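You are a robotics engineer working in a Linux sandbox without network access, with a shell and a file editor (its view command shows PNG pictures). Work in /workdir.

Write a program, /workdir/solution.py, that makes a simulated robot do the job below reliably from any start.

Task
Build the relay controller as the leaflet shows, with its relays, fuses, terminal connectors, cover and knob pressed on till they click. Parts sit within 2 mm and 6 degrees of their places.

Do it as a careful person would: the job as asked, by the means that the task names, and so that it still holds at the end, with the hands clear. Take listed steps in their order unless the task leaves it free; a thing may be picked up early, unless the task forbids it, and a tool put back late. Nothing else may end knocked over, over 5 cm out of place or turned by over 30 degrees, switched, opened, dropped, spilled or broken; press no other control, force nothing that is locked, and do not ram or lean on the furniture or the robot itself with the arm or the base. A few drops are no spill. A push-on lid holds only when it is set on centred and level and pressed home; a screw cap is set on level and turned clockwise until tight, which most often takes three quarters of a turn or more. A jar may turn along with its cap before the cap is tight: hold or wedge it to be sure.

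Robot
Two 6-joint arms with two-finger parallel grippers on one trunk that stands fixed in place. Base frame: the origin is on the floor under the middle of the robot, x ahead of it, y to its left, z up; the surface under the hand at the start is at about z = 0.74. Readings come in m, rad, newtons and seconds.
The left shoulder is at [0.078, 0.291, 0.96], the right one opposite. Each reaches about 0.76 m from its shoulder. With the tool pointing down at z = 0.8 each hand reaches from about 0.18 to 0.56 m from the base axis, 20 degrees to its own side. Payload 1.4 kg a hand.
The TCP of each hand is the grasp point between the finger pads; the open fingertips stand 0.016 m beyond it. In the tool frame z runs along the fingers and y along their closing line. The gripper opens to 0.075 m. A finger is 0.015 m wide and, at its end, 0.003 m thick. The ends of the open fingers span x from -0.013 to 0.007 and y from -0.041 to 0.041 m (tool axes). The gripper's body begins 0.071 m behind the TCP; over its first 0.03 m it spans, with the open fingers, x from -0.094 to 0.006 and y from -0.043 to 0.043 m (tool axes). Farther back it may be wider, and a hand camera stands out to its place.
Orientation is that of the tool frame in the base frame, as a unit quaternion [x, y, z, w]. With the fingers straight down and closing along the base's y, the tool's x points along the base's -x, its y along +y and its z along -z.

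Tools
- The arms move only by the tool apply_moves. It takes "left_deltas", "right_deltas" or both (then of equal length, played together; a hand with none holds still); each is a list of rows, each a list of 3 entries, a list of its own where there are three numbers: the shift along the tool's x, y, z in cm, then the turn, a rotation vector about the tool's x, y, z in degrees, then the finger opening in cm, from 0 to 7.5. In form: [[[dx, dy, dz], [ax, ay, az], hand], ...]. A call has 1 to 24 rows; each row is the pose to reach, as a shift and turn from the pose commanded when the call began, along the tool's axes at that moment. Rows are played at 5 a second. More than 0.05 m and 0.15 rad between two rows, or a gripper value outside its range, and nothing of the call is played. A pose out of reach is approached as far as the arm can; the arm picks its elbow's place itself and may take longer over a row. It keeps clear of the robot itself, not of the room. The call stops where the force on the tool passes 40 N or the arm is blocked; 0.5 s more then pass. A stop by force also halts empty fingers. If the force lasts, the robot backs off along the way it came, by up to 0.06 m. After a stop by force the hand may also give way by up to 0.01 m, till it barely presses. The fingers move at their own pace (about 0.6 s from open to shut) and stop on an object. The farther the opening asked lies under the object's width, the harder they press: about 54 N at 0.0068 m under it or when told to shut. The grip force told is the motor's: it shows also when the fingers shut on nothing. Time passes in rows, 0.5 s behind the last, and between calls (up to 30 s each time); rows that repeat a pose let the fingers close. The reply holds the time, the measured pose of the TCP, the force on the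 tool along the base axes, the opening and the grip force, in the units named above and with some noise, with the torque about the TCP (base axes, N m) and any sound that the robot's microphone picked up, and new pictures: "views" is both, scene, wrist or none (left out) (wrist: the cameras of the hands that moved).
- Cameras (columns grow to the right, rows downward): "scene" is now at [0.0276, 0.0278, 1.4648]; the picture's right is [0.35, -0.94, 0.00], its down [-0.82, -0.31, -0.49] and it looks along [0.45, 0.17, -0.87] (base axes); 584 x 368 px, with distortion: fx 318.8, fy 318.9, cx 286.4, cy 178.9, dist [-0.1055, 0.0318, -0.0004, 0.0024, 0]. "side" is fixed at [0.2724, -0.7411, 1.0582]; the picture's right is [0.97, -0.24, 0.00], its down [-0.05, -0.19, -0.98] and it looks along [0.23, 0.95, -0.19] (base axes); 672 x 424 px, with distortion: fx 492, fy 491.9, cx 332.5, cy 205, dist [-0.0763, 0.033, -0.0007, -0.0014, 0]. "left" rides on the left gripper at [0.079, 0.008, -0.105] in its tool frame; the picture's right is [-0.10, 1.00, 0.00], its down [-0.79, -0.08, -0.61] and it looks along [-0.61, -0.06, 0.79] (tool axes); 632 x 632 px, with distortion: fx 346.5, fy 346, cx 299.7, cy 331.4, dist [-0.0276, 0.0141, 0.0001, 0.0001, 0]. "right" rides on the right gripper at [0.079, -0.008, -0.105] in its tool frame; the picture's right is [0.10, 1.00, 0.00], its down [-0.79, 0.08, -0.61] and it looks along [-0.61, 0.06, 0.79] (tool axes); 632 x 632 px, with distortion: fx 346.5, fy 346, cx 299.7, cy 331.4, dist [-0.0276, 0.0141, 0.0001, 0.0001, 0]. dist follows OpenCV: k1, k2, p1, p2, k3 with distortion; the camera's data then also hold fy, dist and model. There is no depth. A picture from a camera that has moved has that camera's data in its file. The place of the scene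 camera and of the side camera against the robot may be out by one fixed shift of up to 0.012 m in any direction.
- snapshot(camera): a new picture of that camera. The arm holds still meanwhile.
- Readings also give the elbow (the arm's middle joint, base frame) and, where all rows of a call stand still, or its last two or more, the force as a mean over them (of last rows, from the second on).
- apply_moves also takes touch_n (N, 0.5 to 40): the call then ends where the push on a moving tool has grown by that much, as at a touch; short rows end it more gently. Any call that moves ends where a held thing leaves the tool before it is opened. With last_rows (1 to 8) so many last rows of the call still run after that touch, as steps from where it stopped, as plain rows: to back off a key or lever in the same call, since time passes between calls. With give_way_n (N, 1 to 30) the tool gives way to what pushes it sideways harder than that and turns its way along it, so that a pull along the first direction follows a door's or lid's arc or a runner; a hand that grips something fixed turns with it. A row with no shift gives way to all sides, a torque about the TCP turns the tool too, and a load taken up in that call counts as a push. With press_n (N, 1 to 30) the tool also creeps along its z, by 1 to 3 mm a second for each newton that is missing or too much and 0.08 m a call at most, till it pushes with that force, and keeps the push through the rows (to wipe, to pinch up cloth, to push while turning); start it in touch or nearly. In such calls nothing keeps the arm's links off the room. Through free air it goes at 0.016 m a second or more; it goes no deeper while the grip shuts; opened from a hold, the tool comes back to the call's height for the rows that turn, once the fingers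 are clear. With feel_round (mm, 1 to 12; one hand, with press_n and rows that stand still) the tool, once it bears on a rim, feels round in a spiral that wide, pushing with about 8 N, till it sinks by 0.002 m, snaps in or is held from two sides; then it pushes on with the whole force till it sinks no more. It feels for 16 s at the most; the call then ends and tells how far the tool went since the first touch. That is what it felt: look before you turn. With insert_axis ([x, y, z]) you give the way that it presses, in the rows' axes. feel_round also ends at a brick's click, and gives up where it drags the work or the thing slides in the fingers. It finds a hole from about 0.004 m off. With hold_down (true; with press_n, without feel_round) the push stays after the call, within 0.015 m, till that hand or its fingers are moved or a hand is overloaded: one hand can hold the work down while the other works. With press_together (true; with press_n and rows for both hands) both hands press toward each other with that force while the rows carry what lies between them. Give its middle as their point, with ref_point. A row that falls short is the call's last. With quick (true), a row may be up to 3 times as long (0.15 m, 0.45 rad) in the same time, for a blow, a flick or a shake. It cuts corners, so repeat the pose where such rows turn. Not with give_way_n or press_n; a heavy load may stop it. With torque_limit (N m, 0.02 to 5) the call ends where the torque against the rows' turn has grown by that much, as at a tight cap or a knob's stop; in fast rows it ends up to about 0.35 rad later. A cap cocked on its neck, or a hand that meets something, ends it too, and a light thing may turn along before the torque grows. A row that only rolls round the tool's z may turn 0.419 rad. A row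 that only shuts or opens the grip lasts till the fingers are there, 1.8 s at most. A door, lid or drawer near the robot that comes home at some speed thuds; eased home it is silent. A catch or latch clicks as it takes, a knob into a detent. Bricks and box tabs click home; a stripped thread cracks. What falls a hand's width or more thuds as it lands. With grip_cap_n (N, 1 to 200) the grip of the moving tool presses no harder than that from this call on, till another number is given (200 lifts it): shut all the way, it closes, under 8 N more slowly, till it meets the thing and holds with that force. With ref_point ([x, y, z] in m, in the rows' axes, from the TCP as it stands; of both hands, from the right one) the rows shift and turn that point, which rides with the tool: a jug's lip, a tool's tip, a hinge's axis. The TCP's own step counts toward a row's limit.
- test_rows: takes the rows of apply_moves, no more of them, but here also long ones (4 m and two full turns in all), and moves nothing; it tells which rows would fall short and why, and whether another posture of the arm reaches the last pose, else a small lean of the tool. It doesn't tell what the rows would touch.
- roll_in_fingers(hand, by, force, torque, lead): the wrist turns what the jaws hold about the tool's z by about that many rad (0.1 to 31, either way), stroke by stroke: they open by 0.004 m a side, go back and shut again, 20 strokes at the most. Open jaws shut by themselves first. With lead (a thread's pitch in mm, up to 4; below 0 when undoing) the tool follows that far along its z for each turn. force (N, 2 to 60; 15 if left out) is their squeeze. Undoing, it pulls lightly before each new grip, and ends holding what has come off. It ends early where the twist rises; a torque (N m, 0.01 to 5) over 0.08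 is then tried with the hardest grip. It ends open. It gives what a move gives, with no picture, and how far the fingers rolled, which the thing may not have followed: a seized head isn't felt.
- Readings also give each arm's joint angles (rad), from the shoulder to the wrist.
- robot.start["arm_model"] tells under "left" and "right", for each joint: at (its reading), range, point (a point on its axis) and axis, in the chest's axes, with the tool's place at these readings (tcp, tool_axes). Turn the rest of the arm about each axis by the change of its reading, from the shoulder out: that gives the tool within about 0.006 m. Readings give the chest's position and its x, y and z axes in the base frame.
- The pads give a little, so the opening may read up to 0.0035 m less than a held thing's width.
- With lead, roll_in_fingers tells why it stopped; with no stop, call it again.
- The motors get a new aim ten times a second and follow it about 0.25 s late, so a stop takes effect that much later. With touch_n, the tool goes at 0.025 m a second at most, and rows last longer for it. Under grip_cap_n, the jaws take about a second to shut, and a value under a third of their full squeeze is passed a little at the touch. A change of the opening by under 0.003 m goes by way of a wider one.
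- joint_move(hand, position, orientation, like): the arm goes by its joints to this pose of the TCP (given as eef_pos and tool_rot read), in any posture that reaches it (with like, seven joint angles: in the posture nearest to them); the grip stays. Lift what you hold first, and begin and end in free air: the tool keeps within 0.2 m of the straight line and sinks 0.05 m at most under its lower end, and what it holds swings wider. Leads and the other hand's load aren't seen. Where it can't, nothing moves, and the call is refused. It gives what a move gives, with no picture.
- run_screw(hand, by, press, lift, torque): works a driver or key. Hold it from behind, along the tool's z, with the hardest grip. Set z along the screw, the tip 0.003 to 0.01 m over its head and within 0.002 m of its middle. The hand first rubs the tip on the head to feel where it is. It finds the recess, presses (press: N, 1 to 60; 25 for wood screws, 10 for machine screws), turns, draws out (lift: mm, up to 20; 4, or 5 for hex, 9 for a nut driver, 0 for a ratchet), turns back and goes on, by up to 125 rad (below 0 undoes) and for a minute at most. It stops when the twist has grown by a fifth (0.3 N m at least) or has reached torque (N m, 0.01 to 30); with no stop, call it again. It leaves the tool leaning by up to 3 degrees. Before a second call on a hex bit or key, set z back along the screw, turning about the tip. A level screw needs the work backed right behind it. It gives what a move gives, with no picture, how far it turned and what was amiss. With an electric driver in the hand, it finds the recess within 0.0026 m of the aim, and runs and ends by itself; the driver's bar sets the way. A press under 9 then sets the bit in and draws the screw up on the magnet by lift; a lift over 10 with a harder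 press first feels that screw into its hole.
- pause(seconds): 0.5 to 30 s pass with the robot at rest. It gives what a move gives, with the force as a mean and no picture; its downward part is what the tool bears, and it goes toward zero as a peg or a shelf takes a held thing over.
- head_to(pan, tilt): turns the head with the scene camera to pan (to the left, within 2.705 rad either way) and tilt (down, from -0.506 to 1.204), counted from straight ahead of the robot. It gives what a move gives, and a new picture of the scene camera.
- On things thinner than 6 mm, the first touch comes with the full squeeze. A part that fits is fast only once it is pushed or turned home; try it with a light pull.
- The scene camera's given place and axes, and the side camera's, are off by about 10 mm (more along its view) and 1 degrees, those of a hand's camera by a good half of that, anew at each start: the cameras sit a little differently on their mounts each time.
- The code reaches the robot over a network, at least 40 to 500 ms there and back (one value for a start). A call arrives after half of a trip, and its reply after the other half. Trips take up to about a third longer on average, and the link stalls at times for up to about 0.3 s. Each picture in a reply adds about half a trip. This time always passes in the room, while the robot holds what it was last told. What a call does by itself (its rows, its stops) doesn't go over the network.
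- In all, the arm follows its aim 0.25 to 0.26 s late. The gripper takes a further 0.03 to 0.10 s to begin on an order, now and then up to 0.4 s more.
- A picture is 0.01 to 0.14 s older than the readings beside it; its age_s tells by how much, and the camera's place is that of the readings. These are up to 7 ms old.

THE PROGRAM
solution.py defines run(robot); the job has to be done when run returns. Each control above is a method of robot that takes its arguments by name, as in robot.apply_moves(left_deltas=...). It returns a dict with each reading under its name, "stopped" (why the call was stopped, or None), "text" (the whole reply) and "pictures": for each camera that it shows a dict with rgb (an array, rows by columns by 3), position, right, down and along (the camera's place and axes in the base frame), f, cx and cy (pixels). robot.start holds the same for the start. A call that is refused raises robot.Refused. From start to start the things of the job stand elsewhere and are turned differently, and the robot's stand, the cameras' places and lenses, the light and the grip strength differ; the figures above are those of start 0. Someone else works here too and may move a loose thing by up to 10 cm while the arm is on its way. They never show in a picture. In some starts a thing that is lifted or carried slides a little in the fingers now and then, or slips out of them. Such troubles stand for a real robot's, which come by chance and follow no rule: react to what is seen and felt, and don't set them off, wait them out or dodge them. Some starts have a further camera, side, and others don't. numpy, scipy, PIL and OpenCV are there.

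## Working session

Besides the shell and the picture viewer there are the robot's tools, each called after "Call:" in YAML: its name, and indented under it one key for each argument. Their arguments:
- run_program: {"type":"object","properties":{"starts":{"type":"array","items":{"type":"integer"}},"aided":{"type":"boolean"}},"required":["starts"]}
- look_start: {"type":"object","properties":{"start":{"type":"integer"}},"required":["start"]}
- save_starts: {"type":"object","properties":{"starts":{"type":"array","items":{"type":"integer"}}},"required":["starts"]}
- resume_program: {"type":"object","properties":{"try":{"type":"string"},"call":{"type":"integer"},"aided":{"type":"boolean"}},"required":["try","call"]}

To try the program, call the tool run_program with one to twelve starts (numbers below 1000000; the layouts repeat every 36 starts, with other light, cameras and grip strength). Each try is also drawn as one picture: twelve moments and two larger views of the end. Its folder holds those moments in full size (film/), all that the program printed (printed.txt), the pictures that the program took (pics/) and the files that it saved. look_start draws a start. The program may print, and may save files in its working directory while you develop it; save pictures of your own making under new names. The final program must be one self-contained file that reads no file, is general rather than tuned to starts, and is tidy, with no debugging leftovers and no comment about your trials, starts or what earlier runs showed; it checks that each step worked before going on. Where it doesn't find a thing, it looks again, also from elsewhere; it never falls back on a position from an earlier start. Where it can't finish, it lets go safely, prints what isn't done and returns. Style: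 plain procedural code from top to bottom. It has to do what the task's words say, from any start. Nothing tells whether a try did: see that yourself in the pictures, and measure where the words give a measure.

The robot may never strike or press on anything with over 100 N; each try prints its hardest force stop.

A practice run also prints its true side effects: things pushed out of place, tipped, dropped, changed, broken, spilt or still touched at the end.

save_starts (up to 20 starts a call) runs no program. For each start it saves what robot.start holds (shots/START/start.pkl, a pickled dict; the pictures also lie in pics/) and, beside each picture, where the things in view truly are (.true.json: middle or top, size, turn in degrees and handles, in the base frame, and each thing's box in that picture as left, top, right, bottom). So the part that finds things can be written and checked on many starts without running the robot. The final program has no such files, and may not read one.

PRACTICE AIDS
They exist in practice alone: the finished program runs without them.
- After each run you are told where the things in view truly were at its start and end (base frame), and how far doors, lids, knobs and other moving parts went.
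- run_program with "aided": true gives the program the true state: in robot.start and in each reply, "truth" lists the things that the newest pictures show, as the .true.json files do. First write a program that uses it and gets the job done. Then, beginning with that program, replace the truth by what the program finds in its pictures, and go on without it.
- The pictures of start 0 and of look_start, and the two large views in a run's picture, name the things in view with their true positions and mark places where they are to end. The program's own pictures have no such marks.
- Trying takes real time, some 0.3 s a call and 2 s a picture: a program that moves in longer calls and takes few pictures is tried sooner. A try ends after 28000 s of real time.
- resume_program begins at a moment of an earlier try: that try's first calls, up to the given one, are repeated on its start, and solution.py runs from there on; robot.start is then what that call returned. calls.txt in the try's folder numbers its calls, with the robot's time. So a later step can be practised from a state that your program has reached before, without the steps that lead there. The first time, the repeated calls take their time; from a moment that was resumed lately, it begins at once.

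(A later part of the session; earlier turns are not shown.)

```bash
cd /workdir && cat src/a_base.py src/b_shapes.py src/d_motion.py
```

```text
"""Builds the relay controller: board, relays, fuses, connectors, cover and knob.

Lengths are in mm, angles in degrees, and a pose is a 4 x 4 matrix in the base frame.
"""
from functools import cache

import cv2
import numpy as np
from numpy.linalg import inv, norm
from scipy.linalg import eigh
from scipy.optimize import least_squares
from scipy.spatial import ConvexHull
from scipy.spatial.transform import Rotation

X, Y, Z = 0, 1, 2
UP = np.array([0.0, 0.0, 1.0])
TABLE_Z = 740.0

link = {}     # the robot and its latest reply
arms = {}     # for each hand: its calibration, its finger opening and what it holds
things = []   # what is known to be on the table


# ---------------------------------------------------------------- geometry

def identities(shape):
    return np.tile(np.eye(4), tuple(shape) + (1, 1))


def shift(x, y, z):
    T = identities(np.broadcast(x, y, z).shape)
    T[..., 0, 3], T[..., 1, 3], T[..., 2, 3] = x, y, z
    return T


def turn(axis, degrees):
    a = np.radians(degrees)
    i, j = (axis + 1) % 3, (axis + 2) % 3
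    T = identities(np.shape(a))
    T[..., i, i] = T[..., j, j] = np.cos(a)
    T[..., j, i], T[..., i, j] = np.sin(a), -np.sin(a)
    return T


def frame(R, position):
    T = np.eye(4)
    T[:3, :3], T[:3, 3] = R, position
    return T


def twist(v):
    """The pose for a shift and a rotation vector."""
    return frame(Rotation.from_rotvec(v[3:], degrees=True).as_matrix(), v[:3])


def untwist(T):
    return np.r_[T[:3, 3], Rotation.from_matrix(T[:3, :3]).as_rotvec(degrees=True)]


def carry(T, points):
    """Points moved by a pose, or by each of several poses."""
    return np.asarray(points, float) @ np.swapaxes(T[..., :3, :3], -1, -2) + T[..., None, :3, 3]


def unit(v):
    return v / (norm(v, axis=-1, keepdims=True) + 1e-12)


def lattice(*axes):
    return np.stack(np.meshgrid(*axes, indexing="ij"), -1).reshape(-1, len(axes))


def spread(half, step):
    n = int(np.ceil(half / step))
    return np.arange(-n, n + 1) * float(step)


def heading(v):
    return np.degrees(np.arctan2(v[..., 1], v[..., 0]))


def slant(a, b):
    """The angle between two directions."""
    return np.degrees(np.arccos(np.clip((unit(a) * unit(b)).sum(-1), -1, 1)))


# ---------------------------------------------------------------- the arms' joints

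SIDE = {"left": 1, "right": -1}
DOWN = np.diag([-1.0, 1.0, -1.0, 1.0])
UPPER_ARM, FOREARM, FOREARM_BEND = 264.0, np.hypot(245, 60), np.degrees(np.arctan2(60, 245))
LOWEST = np.array([-148.0, -88, FOREARM_BEND + 10, -88, 2, -118])
HIGHEST = np.array([173.0, 118, 175, 88, 178, 118])
STIFFNESS = np.array([80.0, 80, 80, 10, 10, 10])   # N m per rad


def shoulder(hand):
    return np.array([60.0, 300.0 * SIDE[hand], 960.0])


def forward(hand, q):
    """The tool's pose for joint angles."""
    s, q = SIDE[hand], np.moveaxis(q, -1, 0)
    return (shift(*shoulder(hand)) @ turn(Z, -s * q[0]) @ shift(20, 0, 0) @ turn(Y, q[1])
            @ shift(0, 0, UPPER_ARM) @ turn(Y, q[2]) @ shift(-60, 0, 245) @ turn(Y, q[3] - 180)
            @ shift(0, 0, -74) @ turn(X, s * (q[4] - 90)) @ turn(Z, s * q[5])
            @ shift(-44, 0, -166.5) @ DOWN)


def inverse(hand, T):
    """The joint angles for a tool's pose; beyond reach the elbow comes out straight."""
    s = SIDE[hand]
    wrist = (T @ np.array([-44, 0, -166.5, 1]))[..., :3] - shoulder(hand)
    swing = heading(wrist)
    local = turn(Z, -swing) @ T
    pitch = np.arctan2(local[..., 0, 2], -local[..., 2, 2])
    lean = np.degrees(np.arcsin(np.clip(local[..., 1, 2], -1, 1)))
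    out = np.hypot(wrist[..., 0], wrist[..., 1]) - 20 - 74 * np.sin(pitch)
    rise = wrist[..., 2] + 74 * np.cos(pitch)
    bend = np.arccos(np.clip((out ** 2 + rise ** 2 - UPPER_ARM ** 2 - FOREARM ** 2)
                             / (2 * UPPER_ARM * FOREARM), -1, 1))
    upper = np.degrees(np.arctan2(out, rise)
                       - np.arctan2(FOREARM * np.sin(bend), UPPER_ARM + FOREARM * np.cos(bend)))
    elbow, pitch = np.degrees(bend) + FOREARM_BEND, np.degrees(pitch)
    roll = heading((turn(X, -lean) @ turn(Y, pitch) @ local @ DOWN)[..., :2, 0])
    return np.stack([-s * swing, upper, elbow, 180 - pitch - upper - elbow, 90 + s * lean, s * roll], -1)


def pointing(yaw, pitch=0.0, lean=0.0):
    """The tool turned down, its camera facing along yaw and its fingers pitched that way."""
    return turn(Z, yaw) @ turn(Y, -np.asarray(pitch)) @ turn(X, lean) @ DOWN


def leeway(hand, T):
    """How many degrees the joints have to spare at a pose; less where the hand comes near the trunk."""
    q = inverse(hand, T) - arms[hand]["offset"]
    beyond = np.abs(carry(T, [(-32, 0, -23), (53, 0, -211)])) - (130, 380, 950)
    from_trunk = (norm(np.maximum(beyond, 0), axis=-1) - (93, 27)).min(-1)
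    return np.minimum(np.minimum(q - LOWEST, HIGHEST - q).min(-1), from_trunk / 2)

# ---------------------------------------------------------------- shapes
# A shape is a union of convex solids, each given by its corners and its colour.

TABLE = np.array([150.0, 125.0, 102.0])
PCB, SOCKET, SLOT = (44, 96, 79), (40, 44, 47), (8, 10, 14)
SHELL, WHITE, NAVY, STEEL = (201, 200, 195), (208, 210, 212), (52, 74, 103), (150, 152, 152)
BLUE, GREEN, ORANGE, GREY = (50, 98, 178), (76, 153, 98), (215, 123, 50), (158, 162, 168)
YELLOW, RED, BLACK, FINGER = (222, 196, 36), (204, 52, 38), (34, 35, 37), (60, 60, 60)


def block(xs, ys, zs, colour, edged=True):
    return lattice(xs, ys, zs).astype(float), colour, edged


def slab(x, y, half_x, half_y, zs, colour, edged=True):
    return block((x - half_x, x + half_x), (y - half_y, y + half_y), zs, colour, edged)


def patch(x, y, half_x, half_y, z, colour):
    return slab(x, y, half_x, half_y, (z, z + 0.05), colour)


def drum(x, radii, zs, colour, sides=20):
    angles = np.arange(sides) * 2 * np.pi / sides
    return np.array([(x + r * np.cos(a), r * np.sin(a), z) for r, z in zip(radii, zs) for a in angles]), colour, True


def well(x, y, half_x, half_y, wall, height, colour):
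    return [solid for s in (-1, 1) for solid in (
        slab(x + s * (half_x - wall / 2), y, wall / 2, half_y, (0, height), colour),
        slab(x, y + s * (half_y - wall / 2), half_x - wall, wall / 2, (0, height), colour))]


def wall(axis, inner, bevel, outer, span, zs):
    """A wall of the housing that faces along an axis, with a lead-in at its inner top edge."""
    low, knee, top = zs
    section = [(inner, low), (inner, knee), (bevel, top), (outer, top), (outer, low)]
    return np.array([(a, b, z) if axis == X else (b, a, z) for a, z in section for b in span], float), SHELL, True


def shape_of(solids, pitch=1.0):
    """Faces for casting rays, and points along the edges for fitting."""
    faces, points, directions = [], [], []
    for corners, _, edged in solids:
        planes = ConvexHull(corners).equations
        on = np.abs(corners @ planes[:, :3].T + planes[:, 3]) < 1e-6
        distinct = np.unique(on, axis=1, return_index=True)[1]
        on = on[:, distinct].astype(int)
        faces.append(planes[distinct])
        for a, b in zip(*np.nonzero(np.triu(on @ on.T >= 2, 1) * edged)):
            edge = corners[b] - corners[a]
            count = int(norm(edge) / pitch + 0.4)
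            points += [corners[a] + edge * (k + 0.5) / count for k in range(count)]
            directions += [unit(edge)] * count
    corners = np.vstack([solid[0] for solid in solids])
    return dict(solids=solids, faces=faces, points=np.array(points), directions=np.array(directions),
                corners=corners, low=corners.min(0), high=corners.max(0))


def board_solids():
    solids = [slab(0, 0, 80, 50, (-1.6, 0), PCB), patch(-74, -35, 4.1, 4.1, 0, YELLOW),
              slab(-12, 37.2, 7, 7, (0, 0.6), SOCKET), slab(63, 0, 7.9, 7.9, (0, 10.7), STEEL),
              drum(63, (2.9, 2.9), (10.7, 53.5), BLACK, 12)]
    for x in (-66, -45, -24, -3):
        solids += well(x, 0, 9.8, 17.2, 1.3, 10.7, SOCKET) + [slab(x, 0, 8.5, 15.9, (0, 6.9), SOCKET, False)]
        solids += [patch(x, y, half, 0.8, 6.9, SLOT) for y, half in ((-10, 2.9), (-3, 2.9), (10, 4.9))]
    for x, colour in ((20, YELLOW), (37, RED)):
        solids += well(x, 0, 7.3, 17.2, 1.3, 12.6, SOCKET) + [slab(x, 0, 6, 15.9, (0, 8.9), SOCKET, False)]
        solids += [patch(x, y, 0.8, 4.45, 8.9, SLOT) for y in (-8, 8)] + [patch(x, -20.9, 4.7, 2.6, 0, colour)]
    for x, y, half, colour in ((-46, -41, 12.75, GREEN), (0, -41, 12.75, GREEN), (46, -41, 12.75, GREEN),
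                               (-46, 41, 7.75, ORANGE), (30, 41, 17.8, GREY)):
        solids += well(x, y, half, 6.65, 2.4, 7.7, colour)
    return solids


def housing_solids():
    solids = [slab(0, 0, 80, 50, (0, 4), (165, 165, 162), False), patch(-85.8, -41, 2.85, 9.7, 16, YELLOW)]
    for s in (-1, 1):
        solids += [wall(X, s * 80.1, s * 82, s * 90, (-54, 54), (0, 14.1, 16)),
                   wall(Y, s * 50.1, s * 52, s * 54, (-80.1, 80.1), (0, 14.1, 16)),
                   wall(X, s * 85.1, s * 87.1, s * 90, (-27.2, 27.2), (16, 20, 22))]
        solids += [wall(Y, t * 27.2, t * 29.2, t * 31.3, (s * 81, s * 90), (16, 20, 22)) for t in (-1, 1)]
        solids += [slab(0, s * y, 80, 1.5, (4, 8.9), SHELL) for y in (15, 44)]
    return solids


def cover_solids():
    return [slab(0, 0, 85, 27, (0, 36.5), WHITE), patch(-26.4, 0, 53.4, 20.55, 36.5, NAVY),
            drum(63, (4.55, 4.55), (36.5, 36.55), BLACK, 12)]


def relay_solids():
    pins = [slab(0, y, half, 0.6, (0, 6), STEEL) for y, half in ((-10, 2.3), (-3, 2.3), (10, 4.4))]
    return [slab(0, 0, 7, 14.5, (6, 32), BLUE), patch(0, -9.55, 4, 2.55, 32.2, RED)] + pins


def fuse_solids(colour):
    return [slab(0, 0, 4, 14.5, (8, 29), colour)] + [slab(0, y, 0.4, 4.1, (0, 8), STEEL) for y in (-8, 8)]


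def connector_solids(poles, colour):
    half = 1.5 + 2.52 * poles
    holes = [block((x - 1.5, x + 1.5), (-7.05, -7), (12.5, 18.5), BLACK) for x in 5.1 * (np.arange(poles) - (poles - 1) / 2)]
    return [slab(0, 0, half, 7, (7, 24), colour), slab(0, 0, half - 1.45, 4, (0, 7), colour),
            patch(0, -4.7, half - 1.1, 1.5, 24.2, WHITE)] + holes


# Sections through a finger: its z, the x of its front and back, its thickness, the relief of its back.
FINGER_SECTIONS = np.array([(16, 4.57, -2, 3.3, 1), (13.8, 5.97, -4.76, 2.78, 0), (1.1, 5.84, -16.66, 5.07, 0),
                            (-15.7, 5.84, -31.76, 8.34, 1), (-42, 6, -60, 24, 2)])


def finger_solids(gap):
    solids = []
    for s in (-1, 1):
        rings = [[(front, s * (gap / 2 + relief), z), (front, s * (gap / 2 + thick), z), (back, s * (gap / 2 + relief), z)]
                 for z, front, back, thick, relief in FINGER_SECTIONS]
        solids += [(np.array(rings[i] + rings[i + 1]), FINGER, i < 3) for i in range(4)]
    return solids


PALM = block((-94, 12), (-62, 62), (-103, -58), FINGER, False)
SHAPES = {
    "housing": shape_of(housing_solids(), 2.5),
    "board": shape_of(board_solids(), 2.0),
    "cover": shape_of(cover_solids(), 2.0),
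    "tray": shape_of([slab(0, 0, 105, 90, (0, 13), WHITE)], 2.5),
    "relay": shape_of(relay_solids()),
    "yellow fuse": shape_of(fuse_solids(YELLOW)),
    "red fuse": shape_of(fuse_solids(RED)),
    "green connector": shape_of(connector_solids(4, GREEN)),
    "orange connector": shape_of(connector_solids(2, ORANGE)),
    "grey connector": shape_of(connector_solids(6, GREY)),
    "knob": shape_of([drum(0, (11.2, 9.8), (0, 16), BLACK)]),
}


# ---------------------------------------------------------------- moving

GLIDE_SLOPE = np.array([0.04, 0, 0, 0, 0.05, 0.06])   # degrees per mm of height


def reading(hand):
    reply = link["reply"]
    return frame(Rotation.from_quat(reply[hand + "_tool_rot"]).as_matrix(), np.array(reply[hand + "_eef_pos"]) * 1000)


def corrected(hand, read):
    return forward(hand, inverse(hand, read) + arms[hand]["offset"])


def tool(hand):
    """Where the tool truly is, as far as the calibration tells."""
    return corrected(hand, reading(hand))


def opening(hand):
    return link["reply"][hand + "_finger_gap"] * 1000


def strain(hand, pose, push, point):
    """How far the soft joints must be told to go beyond a pose to push with a force at a point of the tool."""
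    places = carry(forward(hand, inverse(hand, pose) + np.vstack([np.zeros(6), np.eye(6) / 100])), [point])[:, 0]
    return (places[1:] - places[0]) @ push * np.degrees(1) ** 2 / 10 / STIFFNESS


def listen(reply):
    link["clicks"] += any(word in str(reply.get("heard")) for word in ("snap", "click"))
    return reply


def drive(hand, angles, gap=None, **options):
    """Takes the joints through these angles from those last asked; true if all rows ran."""
    arm = arms[hand]
    arm["gap"] = arm["gap"] if gap is None else float(np.clip(gap, 0, 75))
    for first in range(0, len(angles), 24):
        batch = np.array(angles[first:first + 24])
        steps = map(untwist, inv(forward(hand, arm["asked"] - arm["offset"])) @ forward(hand, batch - arm["offset"]))
        rows = [[(step[:3] / 10).tolist(), step[3:].tolist(), arm["gap"] / 10] for step in steps]
        link["reply"] = listen(link["robot"].apply_moves(**{hand + "_deltas": rows}, **options))
        arm["asked"] = batch[-1]
        if link["reply"]["stopped"] or any("out of reach" in key for key in link["reply"]):
            arm["asked"] = inverse(hand, tool(hand))
            return False
    return True


def play(hand, path, gap=None, **options):
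    """Plays tool poses through free air, taking up what the joints have fallen short so far."""
    arms[hand]["asked"] = inverse(hand, tool(hand))
    return drive(hand, inverse(hand, np.array(path)), gap, **options)


def straight(start, end, step=40.0):
    """Poses along a straight line, without its start."""
    way = untwist(inv(start) @ end)
    count = int(max(norm(way[:3]) / step, norm(way[3:]) / 7.5)) + 1
    return [start @ twist(way * (k + 1) / count) for k in range(count)]


def sweep(hand, start, end):
    """Poses along an even motion of the joints that never dips, without its start."""
    first, last = inverse(hand, start), inverse(hand, end)
    for count in range(1, 200):
        share = np.linspace(0, 1, count + 1)
        path = forward(hand, first + share[:, None] * (last - first))
        path[:, 2, 3] = np.maximum(path[:, 2, 3], start[2, 3] + share * (end[2, 3] - start[2, 3]))
        steps = inv(path[:-1]) @ path[1:]
        if norm(steps[:, :3, 3], axis=1).max() < 44 and np.trace(steps, axis1=1, axis2=2).min() > 2 + 2 * np.cos(0.135):
            return list(path[1:])


def move(hand, goal, gap=None, step=40.0, **options):
    return play(hand, straight(tool(hand), goal, step) + [goal], gap, **options)


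def settle(hand, goal, tolerance=0.7):
    """Moves to a pose, and again for what the soft joints fell short."""
    for _ in range(5):
        miss = untwist(inv(tool(hand)) @ goal)
        if norm(miss[:3]) < tolerance and norm(miss[3:]) < max(0.7, tolerance / 2):
            break
        move(hand, goal)


def glide(hand, goal, heights):
    """Comes down on a pose by stages, each joint from one side, so that friction and play do not spoil the aim."""
    for height in heights:
        here = inverse(hand, tool(hand))
        there = inverse(hand, shift(0, 0, height) @ goal) + min(height, 35) * GLIDE_SLOPE
        count = int(min(norm(forward(hand, there)[:3, 3] - tool(hand)[:3, 3]) / 2, 7)) + 2
        if not play(hand, forward(hand, np.r_[np.linspace(here, there, count + 1)[1:], [there]])):
            return False
    return True


def bear(hand, pose, push, point, rows=5):
    """Goes evenly to a pose at which a point of the tool pushes with a force."""
    aim = inverse(hand, pose) + strain(hand, pose, push, point)
    return drive(hand, np.r_[np.linspace(arms[hand]["asked"], aim, rows + 1)[1:], [aim] * 2])


def set_fingers(hand, gap, **options):
    play(hand, [tool(hand)] * 4, gap, **options)


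def look(hand):
    """A picture from a hand's camera, with the fingers as they stand in it."""
    arm, picture = arms[hand], listen(link["robot"].snapshot(camera=hand))["pictures"][hand]
    read = camera_pose(picture) @ inv(arm["stated eye"])
    view = view_of(picture, corrected(hand, read) @ arm["eye"])
    view.update(hand=hand, stated=inverse(hand, read), tool=corrected(hand, read))
    view["screens"] = [(shape_of(finger_solids(opening(hand)) + [PALM]), view["tool"])]
    return view


def overview(pan, tilt):
    """A picture from the head's camera."""
    link["reply"] = link["robot"].head_to(pan=pan, tilt=tilt)
    picture = link["reply"]["pictures"]["scene"]
    return dict(view_of(picture, camera_pose(picture) @ link["head"]), hand=None, stated=camera_pose(picture), screens=[])


def find_fingers(hand):
    """Calibrates the place of a hand's camera by its open fingers."""
    view = look(hand)
    shape, pose = shape_of(finger_solids(opening(hand))), view["tool"]
    trials = pose @ shift(*lattice(spread(18, 1.5), spread(14, 1.5), spread(22, 4)).T)
    firmness = np.diag(1 / np.array([6, 6, 8, 0.5, 0.5, 0.5]) ** 2)
    best = max((fit(view, shape, trial, firmness, expected=pose) for trial in by_edges(view, shape, pose, trials)),
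               key=lambda result: result["share"])
    if best["share"] > 0.55:
        arms[hand]["eye"] = arms[hand]["finger eye"] = inv(best["pose"]) @ view["pose"]
        arms[hand]["finger weight"] = best["weight"]
    return best["share"] > 0.55


def begin(robot):
    link.update(robot=robot, reply=robot.start, head=np.eye(4), clicks=0)
    things.clear()
    for hand in SIDE:
        eye = inv(reading(hand)) @ camera_pose(robot.start["pictures"][hand])
        arms[hand] = {"offset": np.zeros(6), "stated eye": eye, "eye": eye, "finger eye": eye,
                      "finger weight": np.zeros((6, 6)), "gap": 75.0, "load": None, "parked": False}
```

```bash
cd /workdir && cat src/k_hands.py
```

```text
# ---------------------------------------------------------------- travelling

SAFE_Z = TABLE_Z + 82


def radial(hand, points):
    """The heading of points from an arm's shoulder, and their distance from it."""
    out = (points - shoulder(hand))[..., :2]
    return heading(out), norm(out, axis=-1)


def lowest(hand, poses):
    """The height of the lowest point of a hand and its load."""
    load, points = arms[hand]["load"], [(0, 0, 16), *lattice([-96, 9], [-66, 66], [-60]), *lattice([101], [-26, 26], [-101])]
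    if load:
        points = np.vstack([points, carry(inv(load["grip"]), load["shape"]["corners"] - (0, 0, 15 * (load["kind"] in LARGE)))])
    return carry(poses, points)[..., 2].min(-1)


def way_up(hand, pose):
    """Poses that lead from one near the table to a safe height, and then in from the leaflet."""
    bearing, distance = radial(hand, pose[:3, 3])
    inward = np.arange(0, 200, 4)[:, None] * -turn(Z, bearing)[:2, 0]
    raised = shift(*inward.T, max(0, SAFE_Z - lowest(hand, pose))) @ pose
    first = (leeway(hand, raised) > 0).argmax()
    return [raised[first], raised[int(np.clip((distance - 520) / 4, first, len(raised) - 1))]]


def travel(hand, goal, gap=None):
    """Takes a hand to a safe height over a pose, the other hand having made way; false if it was stopped."""
    for other in SIDE:
        if other != hand:
            park(other)
    arms[hand]["parked"] = False
    return fly(hand, goal, gap)


def fly(hand, goal, gap=None):
    here, (up, out), (down, back) = tool(hand), way_up(hand, tool(hand)), way_up(hand, goal)
    path = []
    if up[2, 3] > here[2, 3] + 20:
        path += straight(here, shift(0, 0, 16) @ here, 9) + straight(shift(0, 0, 16) @ here, up) + [up]
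    if norm((here - goal)[:2, 3]) > 40 or slant(here[:3, :3].T, goal[:3, :3].T).max() > 20:
        path += straight(up, out) * int(norm(up - out) > 1)
        arc = np.array(sweep(hand, out, back))
        arc[:, 2, 3] += np.maximum(0, SAFE_Z - lowest(hand, arc))
        path += list(arc) + straight(back, down) * int(norm(back - down) > 1)
    else:
        path += straight(up, down)
    return play(hand, path + [down], gap)


def park(hand):
    if not arms[hand]["parked"]:
        arms[hand]["parked"] = fly(hand, shift(110, 555 * SIDE[hand], 1000) @ pointing(79 * SIDE[hand]), 75)


def viewpoint(hand, target, postures, distance):
    """The first pose within reach, of some rolls, pitches and leans, from which the hand's camera has a target before it."""
    roll, pitch, lean = np.transpose(postures)
    poses = pointing(radial(hand, target)[0] + roll, pitch, lean)
    poses[:, :3, 3] = target - poses[:, :3, :3] @ carry(arms[hand]["eye"], [distance * unit(np.array([0, -0.3, 1]))])[0]
    poses[:, 2, 3] += np.maximum(0, SAFE_Z - lowest(hand, poses))
    usable = (leeway(hand, poses) > 5) & (room(relief(), poses, gripper_points(75)) == len(MARGINS) - 1)
    return poses[usable.argmax()] if usable.any() else None


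def look_at(hand, target, postures, distance):
    """A picture of a place on the table from a hand's camera, or None."""
    pose = viewpoint(hand, target, postures, distance)
    if pose is None or not travel(hand, pose, 75):
        return None
    settle(hand, pose, 12)
    return look(hand)


# ---------------------------------------------------------------- getting ready

HEAD_POSES = [(0.15, 0.9), (0.5, 0.85), (-0.25, 0.95)]
CALIBRATION_POSTURES = [(0, 0, 0), (0, 28, 0), (-45, 10, -15), (-90, 0, 0), (-90, -25, 0), (45, 0, 15), (90, 0, 0), (90, 25, 0)]


def survey(number=0):
    for hand in SIDE:
        park(hand)
    return overview(*HEAD_POSES[number % len(HEAD_POSES)])


def find_all_large():
    """Finds the tray, the board, the cover and the housing with the head's camera; gives those sightings."""
    sightings = []
    for number in range(len(HEAD_POSES)):
        view = survey(number)
        for kind in ("tray", "board", "cover", "housing"):
            result = dict(share=0) if known(kind) else find_large(view, kind)
            if result["share"] > 0.5:
                things.append(dict(kind=kind, shape=SHAPES[kind], pose=levelled(kind, result["pose"])))
                sightings.append(sighting(view, things[-1], result))
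        find_leaflet(view)
        if all(known(kind) for kind in LARGE):
            break
    if not all(known(kind) for kind in ("board", "cover", "housing")):
        raise RuntimeError("the housing, the board or the cover is not to be seen")
    return sightings


def calibrate(sightings):
    """Looks at the large things in many postures, to learn where the hands and cameras truly are."""
    for hand in ("left", "right"):
        count = 0
        marks = sorted((thing for thing in things if thing["kind"] in LARGE), key=lambda thing: radial(hand, thing["pose"][:3, 3])[1])
        for number, posture in enumerate(CALIBRATION_POSTURES):
            in_reach = [mark for mark in marks if viewpoint(hand, mark["pose"][:3, 3], [posture], 290) is not None]
            if not in_reach:
                continue
            view = look_at(hand, in_reach[-1 if number == 1 else number % len(in_reach)]["pose"][:3, 3], [posture], 290)
            for mark in marks if view else []:
                shown = in_plain_sight(view, outskirts(mark), covered(view, view["screens"], 5)).mean() > 0.7
                result = sight(view, mark, 35 if count < 3 else 14, True) if shown and norm(mark["pose"][:3, 3] - view["pose"][:3, 3]) < 430 else None
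                if result and result["share"] > 0.55:
                    sightings.append(sighting(view, mark, result))
                    count += 1
            if count and (number < 3 or number == len(CALIBRATION_POSTURES) - 1):
                solve_calibration(sightings)
        if count < 3 and hand == BUILDER:
            raise RuntimeError("the hand's camera does not make out the large parts")
    solve_calibration(sightings)


def get_ready():
    for hand in SIDE:
        park(hand)
        find_fingers(hand)
    calibrate(find_all_large())
    view = survey()
    find_leaflet(view)
    notice(view)


# ---------------------------------------------------------------- seeking, taking and setting down

def inspect(thing, number=0):
    """Looks at a thing from near; true if it is there, and then its pose is exact."""
    target = middle_of(thing)
    hands = sorted(SIDE, key=lambda hand: radial(hand, target)[1] - 600 * (hand == BUILDER and radial(hand, target)[1] < 575))
    postures = lattice(np.roll([0, 40, -40], -number), [12, 25, 38, 0, -15], [0])
    view = look_at(hands[0], target, postures, 290 if thing["kind"] in LARGE else 195)
    view = view or look_at(hands[0], target, postures, 340) or look_at(hands[1], target, postures, 300)
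    seen = notice(view) if view else []
    for other in seen:
        if other["kind"] in PAINTS and (other is thing or not other["sure"]) and norm(middle_of(other) - target) < 85:
            other["sure"] = examine(view, other)
    if thing["kind"] == "housing" and thing["shape"] is SHAPES["housing"] and view:
        mark = yellow_end(view, thing["pose"])
        thing["pose"] = thing["pose"] @ turn(Z, 180 * (mark < 0))
        if abs(mark) < 0.3:
            return False
    return any(other is thing for other in seen) and thing.get("sure", True)


def locate(kind):
    """A loose part of some kind, freshly seen from near; it is sought anew where it is not found."""
    for number in range(9):
        candidates = sorted(known(kind), key=lambda thing: (-thing.get("handled", 0), thing.get("doubts", 0), radial(BUILDER, middle_of(thing))[1]))
        if candidates and candidates[0].get("doubts", 0) < 2:
            thing, before = candidates[0], middle_of(candidates[0])
            if inspect(thing, thing.get("doubts", 0)) and norm(middle_of(thing) - before) < 40:
                thing["doubts"] = 0
                return thing
            thing.update(doubts=thing.get("doubts", 0) + 1, handled=0)
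            continue
        view = survey(number)
        notice(view)
        for thing in candidates:
            thing["doubts"] = 0
            result = find_large(view, kind) if kind in LARGE else dict(share=0)
            if result["share"] > 0.5:
                thing["pose"] = levelled(kind, result["pose"])
    raise RuntimeError(f"the {kind} is not to be found")


def refit(view, shape, pose, firmness, others, reach):
    """Fits a body that may lie some mm off its expected pose, in its plane of freedom."""
    results = [fit(view, shape, pose, firmness, others, (6, 4, 3, 2))]
    if results[0]["share"] < 0.62:
        spreads, axes = np.linalg.eigh(inv(firmness))
        offsets = lattice(*[np.linspace(-reach, reach, 9)] * 3) * np.sqrt(spreads[3:]) @ axes[:, 3:].T
        trials = np.array([pose @ twist(offset) for offset in offsets])
        results += [fit(view, shape, trial, firmness, others, (5, 3, 2), pose) for trial in by_edges(view, shape, pose, trials, others, 2)]
    return max(results, key=lambda result: result["share"] + 0.06 * (result is results[0]))


def neighbours(thing):
    return bodies(other for other in things if other is not thing and (other.get("sure") or other["kind"] in LARGE)
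                  and norm((outskirts(other) - middle_of(thing))[:, :2], axis=1).min() < 70)


def holds(hand):
    return opening(hand) > 2.5


def take(thing, move):
    """Grips a thing as planned; false if it was not where it had been or was not caught."""
    hand, gap = move["hand"], move["width"] + 8 + min(10, 2 * move["margins"][0] - 2)
    if not (travel(hand, thing["pose"] @ move["grip"], gap) and glide(hand, thing["pose"] @ move["grip"], (40, 24))):
        return False
    view = look(hand)
    result = refit(view, thing["shape"], thing["pose"], slack(thing["pose"], UP, 3.5, 3, 1, 0.8), view["screens"] + neighbours(thing), 3)
    if result["share"] < 0.42 or norm((result["pose"] - thing["pose"])[:3, 3]) > 12:
        return False
    goal = result["pose"] @ move["grip"]
    if not glide(hand, goal, (13, 4, 0)):
        return False
    x, _, z = (inv(goal) @ tool(hand))[:3, 3]
    set_fingers(hand, 0)
    if not holds(hand) or (move["goal"] is not None and abs(opening(hand) + 1.2 - move["width"]) > 3.5):
        set_fingers(hand, gap)
        return False
    forget(thing)
    thing.update(grip=move["grip"] @ shift(x, 0, z), handled=link["reply"]["clock"])
    arms[hand]["load"] = thing
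    return True


def let_go(hand, slackness):
    """Opens the fingers a little and lifts them clear; the thing counts as lying where it was held."""
    thing, arms[hand]["load"] = arms[hand]["load"], None
    thing["pose"] = tool(hand) @ inv(thing["grip"])
    set_fingers(hand, opening(hand) + slackness)
    play(hand, straight(tool(hand), shift(0, 0, 28) @ tool(hand), 8))
    return thing


def lost(hand):
    """Notes that a thing has left the fingers, somewhere on the way."""
    thing, arms[hand]["load"] = arms[hand]["load"], None
    spot = tool(hand)[:3, 3]
    thing.update(roughly(thing["kind"], spot) if thing["kind"] in PAINTS else dict(pose=levelled(thing["kind"], tool(hand) @ inv(thing["grip"]))))
    things.append(thing)


def check_grip(hand, view, others, reach):
    """Measures how the load sits in the fingers, in which it may have slid; gives the share of its edges seen."""
    thing = arms[hand]["load"]
    pose = view["tool"] @ inv(thing["grip"])
    result = refit(view, thing["shape"], pose, slack(pose, view["tool"][:3, 1], 1.5, 3, 0.5, 0.8), view["screens"] + others, reach)
    if result["share"] > 0.4:
        thing["grip"] = inv(result["pose"]) @ view["tool"]
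    return result["share"]


def carry_to(hand, pose):
    """Brings the load over a pose; false if it was lost."""
    for _ in range(3):
        if travel(hand, pose @ arms[hand]["load"]["grip"]) or not holds(hand):
            break
    if not holds(hand):
        lost(hand)
    return holds(hand)


def put(hand, pose, margin=6):
    """Sets the load down on the table; false if it was lost on the way."""
    if not carry_to(hand, pose):
        return False
    thing = arms[hand]["load"]
    glide(hand, pose @ thing["grip"], (25,))
    check_grip(hand, look(hand), [], 3)
    glide(hand, pose @ thing["grip"], (9, 2, -1.2))
    let_go(hand, 8 + min(6, 2 * margin - 2))
    thing.update(pose=pose, sure=True)
    things.append(thing)
    return True
```

```bash
cd /workdir && cat src/l_fit.py src/i_unit.py
```

```text
# ---------------------------------------------------------------- pressing parts home

# For each part: how far over its seat it may first touch, under what height it seems to be in its guides, and the forces to press it home.
FITS = {"board": (13, 3.5, (14,)), "relay": (6, 3.8, (17, 23)), "fuse": (8, 5.6, (18, 23)), "connector": (7, 4, (15, 22)),
        "cover": (13, 4, (18, 26)), "knob": (10.5, 7, (15, 24))}
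# Where a part is slid to find its seat: mm across the line between the fingers, and along it.
SEARCH = [(0, 0), (0, 0), (1.3, 0.3), (-1.3, 0.3), (1.3, -0.3), (-2.8, 0), (2.8, 0), (-2.8, 0.5), (0, -0.5)]


def find_housing(view, housing, others):
    """Fits the housing with all that is in it; true if it was made out."""
    firmness = slack(housing["pose"], UP, 4, 2, 2, 1)
    result = refit(view, housing["shape"], housing["pose"], firmness, view["screens"] + others, 2.5)
    made_out = result["share"] > 0.45 and result["found"] > 50
    if made_out:
        housing["pose"] = result["pose"]
    return made_out


def misfit(seat, pose, shape):
    """How a part lies against its seat, in the housing's axes: its shift, its turn about the vertical, and its highest lift."""
    error = inv(shift(*seat[:3, 3])) @ pose @ inv(seat) @ shift(*seat[:3, 3])
    lift = (carry(pose, shape["corners"]) - carry(seat, shape["corners"]))[shape["corners"][:, 2] < 8.5, 2].max()
    return np.r_[error[:2, 3], 0], heading(error[:2, 0]), lift


def held_misfit(hand, housing, seat):
    """Looks how the load lies against its seat; None if the housing is not made out."""
    view, part = look(hand), arms[hand]["load"]
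    if not find_housing(view, housing, [(part["shape"], view["tool"] @ inv(part["grip"]))]):
        return None
    pose = view["tool"] @ inv(part["grip"])
    result = fit(view, part["shape"], pose, slack(pose, view["tool"][:3, 1], 0.5, 1.5, 0.3, 0.5), view["screens"] + bodies([housing]), (3, 2))
    return misfit(seat, inv(housing["pose"]) @ result["pose"], part["shape"])


def relax(hand, force, point):
    """Takes the push off a hand that pressed with some force."""
    bear(hand, shift(0, 0, 0.1 * force) @ tool(hand), -UP, point)


def press(hand, housing, seat, aim, lift):
    """Presses the load down from some lift; true if it clicks or sinks."""
    part, clicks = arms[hand]["load"], link["clicks"]
    point = inv(part["grip"])[:3, 3]
    for force in FITS[family(part["kind"])][2]:
        if not bear(hand, aim, -force * UP, point, 6) or link["clicks"] > clicks:
            break
    bear(hand, aim, -8 * UP, point, 3)
    seen = None if link["clicks"] > clicks else held_misfit(hand, housing, seat)
    return seen is None or seen[2] < max(2, lift - 1)


def engage(hand, housing, seat):
    """Lands the load on its seat, slides it lightly till it enters and presses it down; true if it went in."""
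    part, clicks = arms[hand]["load"], link["clicks"]
    touch, entered, _ = FITS[family(part["kind"])]
    point, over = inv(part["grip"])[:3, 3], touch + 1.5
    if not glide(hand, housing["pose"] @ shift(0, 0, over) @ seat @ part["grip"], (9, 3, 0)):
        return False
    aim, along = forward(hand, arms[hand]["asked"]), (seat @ part["grip"])[:3, 1]
    bear(hand, shift(0, 0, -6) @ aim, 0 * UP, point, 4)
    for number, (crosswise, lengthwise) in enumerate(SEARCH):
        seen = held_misfit(hand, housing, seat) if holds(hand) and link["clicks"] == clicks else None
        if seen is None or norm(seen[0]) > 8:
            break
        offset, yaw, lift = seen
        if lift < entered and press(hand, housing, seat, shift(0, 0, -over) @ aim, lift):
            return True
        way, middle = housing["pose"][:3, :3] @ (crosswise * np.cross(along, UP) + lengthwise * along - offset), carry(aim, [point])[0]
        aim = shift(*(middle + way)) @ turn(Z, -yaw * (abs(yaw) > 0.4)) @ shift(*-middle) @ aim
        resting_aim = shift(0, 0, min(lift, touch) - over - 0.5) @ aim
        if number:
            bear(hand, resting_aim, -2.5 * UP, point, 2)
        bear(hand, resting_aim, 1.2 * way / max(norm(way), 0.6) - 2.5 * UP, point)
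        bear(hand, shift(0, 0, -3) @ resting_aim, -8 * UP, point, 3)
    else:
        seen = held_misfit(hand, housing, seat)
        if seen and seen[2] < entered:
            return press(hand, housing, seat, shift(0, 0, -over) @ aim, seen[2])
    return link["clicks"] > clicks


def seated_lift(hand, housing, part, seat):
    """How far a part that was let go stands over its seat, or None if it is not seen there."""
    view, pose = look(hand), housing["pose"] @ seat
    find_housing(view, housing, [(part["shape"], pose)])
    pose = housing["pose"] @ seat
    results = [fit(view, part["shape"], shift(0, 0, lift) @ pose, slack(pose, UP, 0.5, 1, 4, 1.5), view["screens"] + bodies([housing]), (4, 3, 2))
               for lift in (0, 3)]
    best = max(results, key=lambda result: result["share"])
    offset, _, lift = misfit(seat, inv(housing["pose"]) @ best["pose"], part["shape"])
    return lift if best["share"] > 0.35 and norm(offset) < 2 else None


def push_home(hand, housing, part, seat):
    """Presses on the top of a part with the shut fingertips till it clicks."""
    clicks, tip = link["clicks"], np.array([1.3, 0, 16])
    top = seat @ shift(0, 0, HANDLES.get(part["kind"], part["shape"]["solids"][0])[0][:, 2].max() + 2)
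    grips = top @ pointing(np.array([0, 180])) @ shift(*-tip)
    grip = grips[efforts(hand, relief(), housing["pose"][None], grips, np.zeros(2, int))[0].argmin()]
    if not (travel(hand, housing["pose"] @ grip, 0) and glide(hand, housing["pose"] @ grip, (22,))):
        return
    find_housing(look(hand), housing, [(part["shape"], housing["pose"] @ seat)])
    glide(hand, housing["pose"] @ grip, (9, 3))
    aim = shift(0, 0, -6) @ forward(hand, arms[hand]["asked"])
    bear(hand, aim, 0 * UP, tip, 4)
    for force in (22, 27, 32):
        if not bear(hand, aim, -force * UP, tip, 7) or link["clicks"] > clicks:
            break
    relax(hand, force, tip)
    play(hand, straight(tool(hand), shift(0, 0, 28) @ tool(hand), 10), 30)


def approach(hand, housing, seat):
    """Brings the load over its seat by way of a place beside the housing, where both show well; false if either is lost."""
    part = arms[hand]["load"]
    over = shift(0, 0, FITS[family(part["kind"])][0]) @ seat
    beside = housing["pose"] @ shift(0, np.array([-1, 1]) * (85 if part["kind"] in LARGE else 105) - seat[1, 3], 48) @ seat
    beside = beside[np.argmin(radial(hand, beside[:, :3, 3])[1] + 1000 * (leeway(hand, beside @ part["grip"]) < 3))]
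    if not carry_to(hand, beside):
        return False
    settle(hand, way_up(hand, beside @ part["grip"])[0], 3)
    view = look(hand)
    check_grip(hand, view, bodies([housing]), 3)
    found = find_housing(view, housing, [(part["shape"], view["tool"] @ inv(part["grip"]))])
    if not carry_to(hand, housing["pose"] @ over):
        return False
    glide(hand, housing["pose"] @ over @ part["grip"], (22,))
    if part["kind"] != "board":
        view = look(hand)
        found = find_housing(view, housing, [(part["shape"], view["tool"] @ inv(part["grip"]))])
    return found


def insert(hand, housing, seat):
    """Fits the load on its seat and presses it home; false if it is loose on the table again."""
    part, clicks, went_in = arms[hand]["load"], link["clicks"], False
    for _ in range(2):
        if went_in or not approach(hand, housing, seat):
            break
        went_in = engage(hand, housing, seat)
        relax(hand, 8, inv(part["grip"])[:3, 3])
    if went_in:
        let_go(hand, 10)
        lift = seated_lift(hand, housing, part, seat)
        for _ in range(2):
            if link["clicks"] > clicks or lift is None or (lift < 1.2 and part["kind"] == "board"):
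                break
            push_home(hand, housing, part, seat)
            lift = seated_lift(hand, housing, part, seat)
        if link["clicks"] == clicks and (lift is None or lift > 1.5):
            raise RuntimeError(f"the {part['kind']} does not go home")
        housing["shape"] = joined(housing["shape"], part["shape"], seat)
    housing["pose"] = levelled("housing", housing["pose"])
    if arms[hand]["load"]:
        set_aside_load(hand)
    return went_in


# ---------------------------------------------------------------- the job

def set_aside_load(hand):
    """Sets what a hand holds down at a free place."""
    part, layers = arms[hand]["load"], relief()
    if not holds(hand):
        return lost(hand)
    places = free_places(part, layers, RESTS[:3] if family(part["kind"]) == "fuse" else RESTS[:1])
    cost = efforts(hand, layers, places, part["grip"][None], np.array([round(opening(hand))]))[0][:, 0]
    put(hand, places[(cost + 99 * (family(part["kind"]) == "fuse") * places[:, 2, 2]).argmin()])


def clear_away(thing, site):
    """Moves a loose thing to a free place outside the work zone."""
    size = np.ptp(thing["shape"]["corners"], axis=0).max() / 2 + 20
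    for _ in range(4):
        if not inspect(thing):
            return
        places = free_places(thing, relief(), [rest_of(thing["pose"])],
                             lambda spots: distance_to_zone(site, np.c_[spots, 0 * spots[:, 0]][:, None]) > size)
        move = plan(thing, places, norm(places[:, :2, 3] - (330, 250), axis=1) / 30, False) if len(places) else None
        if move is None or (take(thing, move) and put(move["hand"], move["target"]) and move["goal"] is not None):
            return


def in_the_way(site):
    return [thing for thing in things if thing["kind"] not in ("housing", "tray", "leaflet") and distance_to_zone(site, outskirts(thing)) == 0]


def place_housing():
    """Sets the housing where the building hand reaches all of it with ease."""
    for _ in range(8):
        housing = locate("housing")
        sites, costs = best_sites(housing)
        stays = site_costs(housing, housing["pose"][None])[0] < costs[0] + 20
        blockers = in_the_way(housing["pose"] if stays else sites[0])
        if blockers:
            clear_away(blockers[0], housing["pose"] if stays else sites[0])
            continue
        free = [not in_the_way(site) for site in sites]
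        move = None if stays else plan(housing, sites[free], costs[free], False)
        if move is None:
            return housing
        if take(housing, move):
            put(move["hand"], move["target"])
    return locate("housing")


def mount(kind, seats, housing):
    """Brings a part of some kind to the housing, gripping it anew as often as needed, and fits it."""
    for _ in range(12):
        part = locate(kind)
        move = plan(part, housing["pose"] @ seats, np.zeros(len(seats)), True)
        if move is None:
            near = [other for other in things if other is not part and other["kind"] in (*PAINTS, "cover", "board")
                    and norm((outskirts(other) - middle_of(part))[:, :2], axis=1).min() < 60]
            for blocker in (in_the_way(housing["pose"]) + near)[:1]:
                clear_away(blocker, housing["pose"])
        elif take(part, move):
            if move["goal"] is None:
                put(move["hand"], move["target"], move["margins"][1])
            elif insert(move["hand"], housing, seats[move["goal"]]):
                return
            else:
                locate("housing")
    raise RuntimeError(f"the {kind} could not be fitted")


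def withdraw():
    for hand in SIDE:
        if arms[hand]["load"]:
            set_aside_load(hand)
        park(hand)


def run(robot):
    begin(robot)
    to_do = [task for step in STEPS for task in step]
    try:
        get_ready()
        housing = place_housing()
        while to_do:
            mount(*to_do[0], housing)
            print("fitted:", to_do.pop(0)[0])
    except (RuntimeError, robot.Refused) as trouble:
        print(f"stopped because {trouble}; not fitted:", ", ".join(kind for kind, _ in to_do))
    withdraw()


# ---------------------------------------------------------------- the controller as the leaflet shows it

def seat_at(x, y, z, *yaws):
    """The poses that a part may take in the housing, from its place on the board."""
    return shift(x, y, PCB_TOP + z) @ turn(Z, np.array(yaws or [0]))


PCB_TOP = 10.6
STEPS = [
    [("board", seat_at(0, 0, 0))],
    [("relay", seat_at(x, 0, 1)) for x in (-66, -45, -24, -3)],
    [("yellow fuse", seat_at(20, 0, 1, 0, 180)), ("red fuse", seat_at(37, 0, 1, 0, 180))],
    [("green connector", seat_at(x, -41, 0.7)) for x in (-46, 0, 46)],
    [("grey connector", seat_at(30, 41, 0.7, 180)), ("orange connector", seat_at(-46, 41, 0.7, 180))],
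    [("cover", seat_at(0, 0, 5.4))],
    [("knob", seat_at(63, 0, 43, 0, 15))],
]


def joined(shape, part, pose):
    """A shape with a part's shape added to it."""
    return shape_of(shape["solids"] + [(carry(pose, corners), colour, edged) for corners, colour, edged in part["solids"]], 2.2)
```

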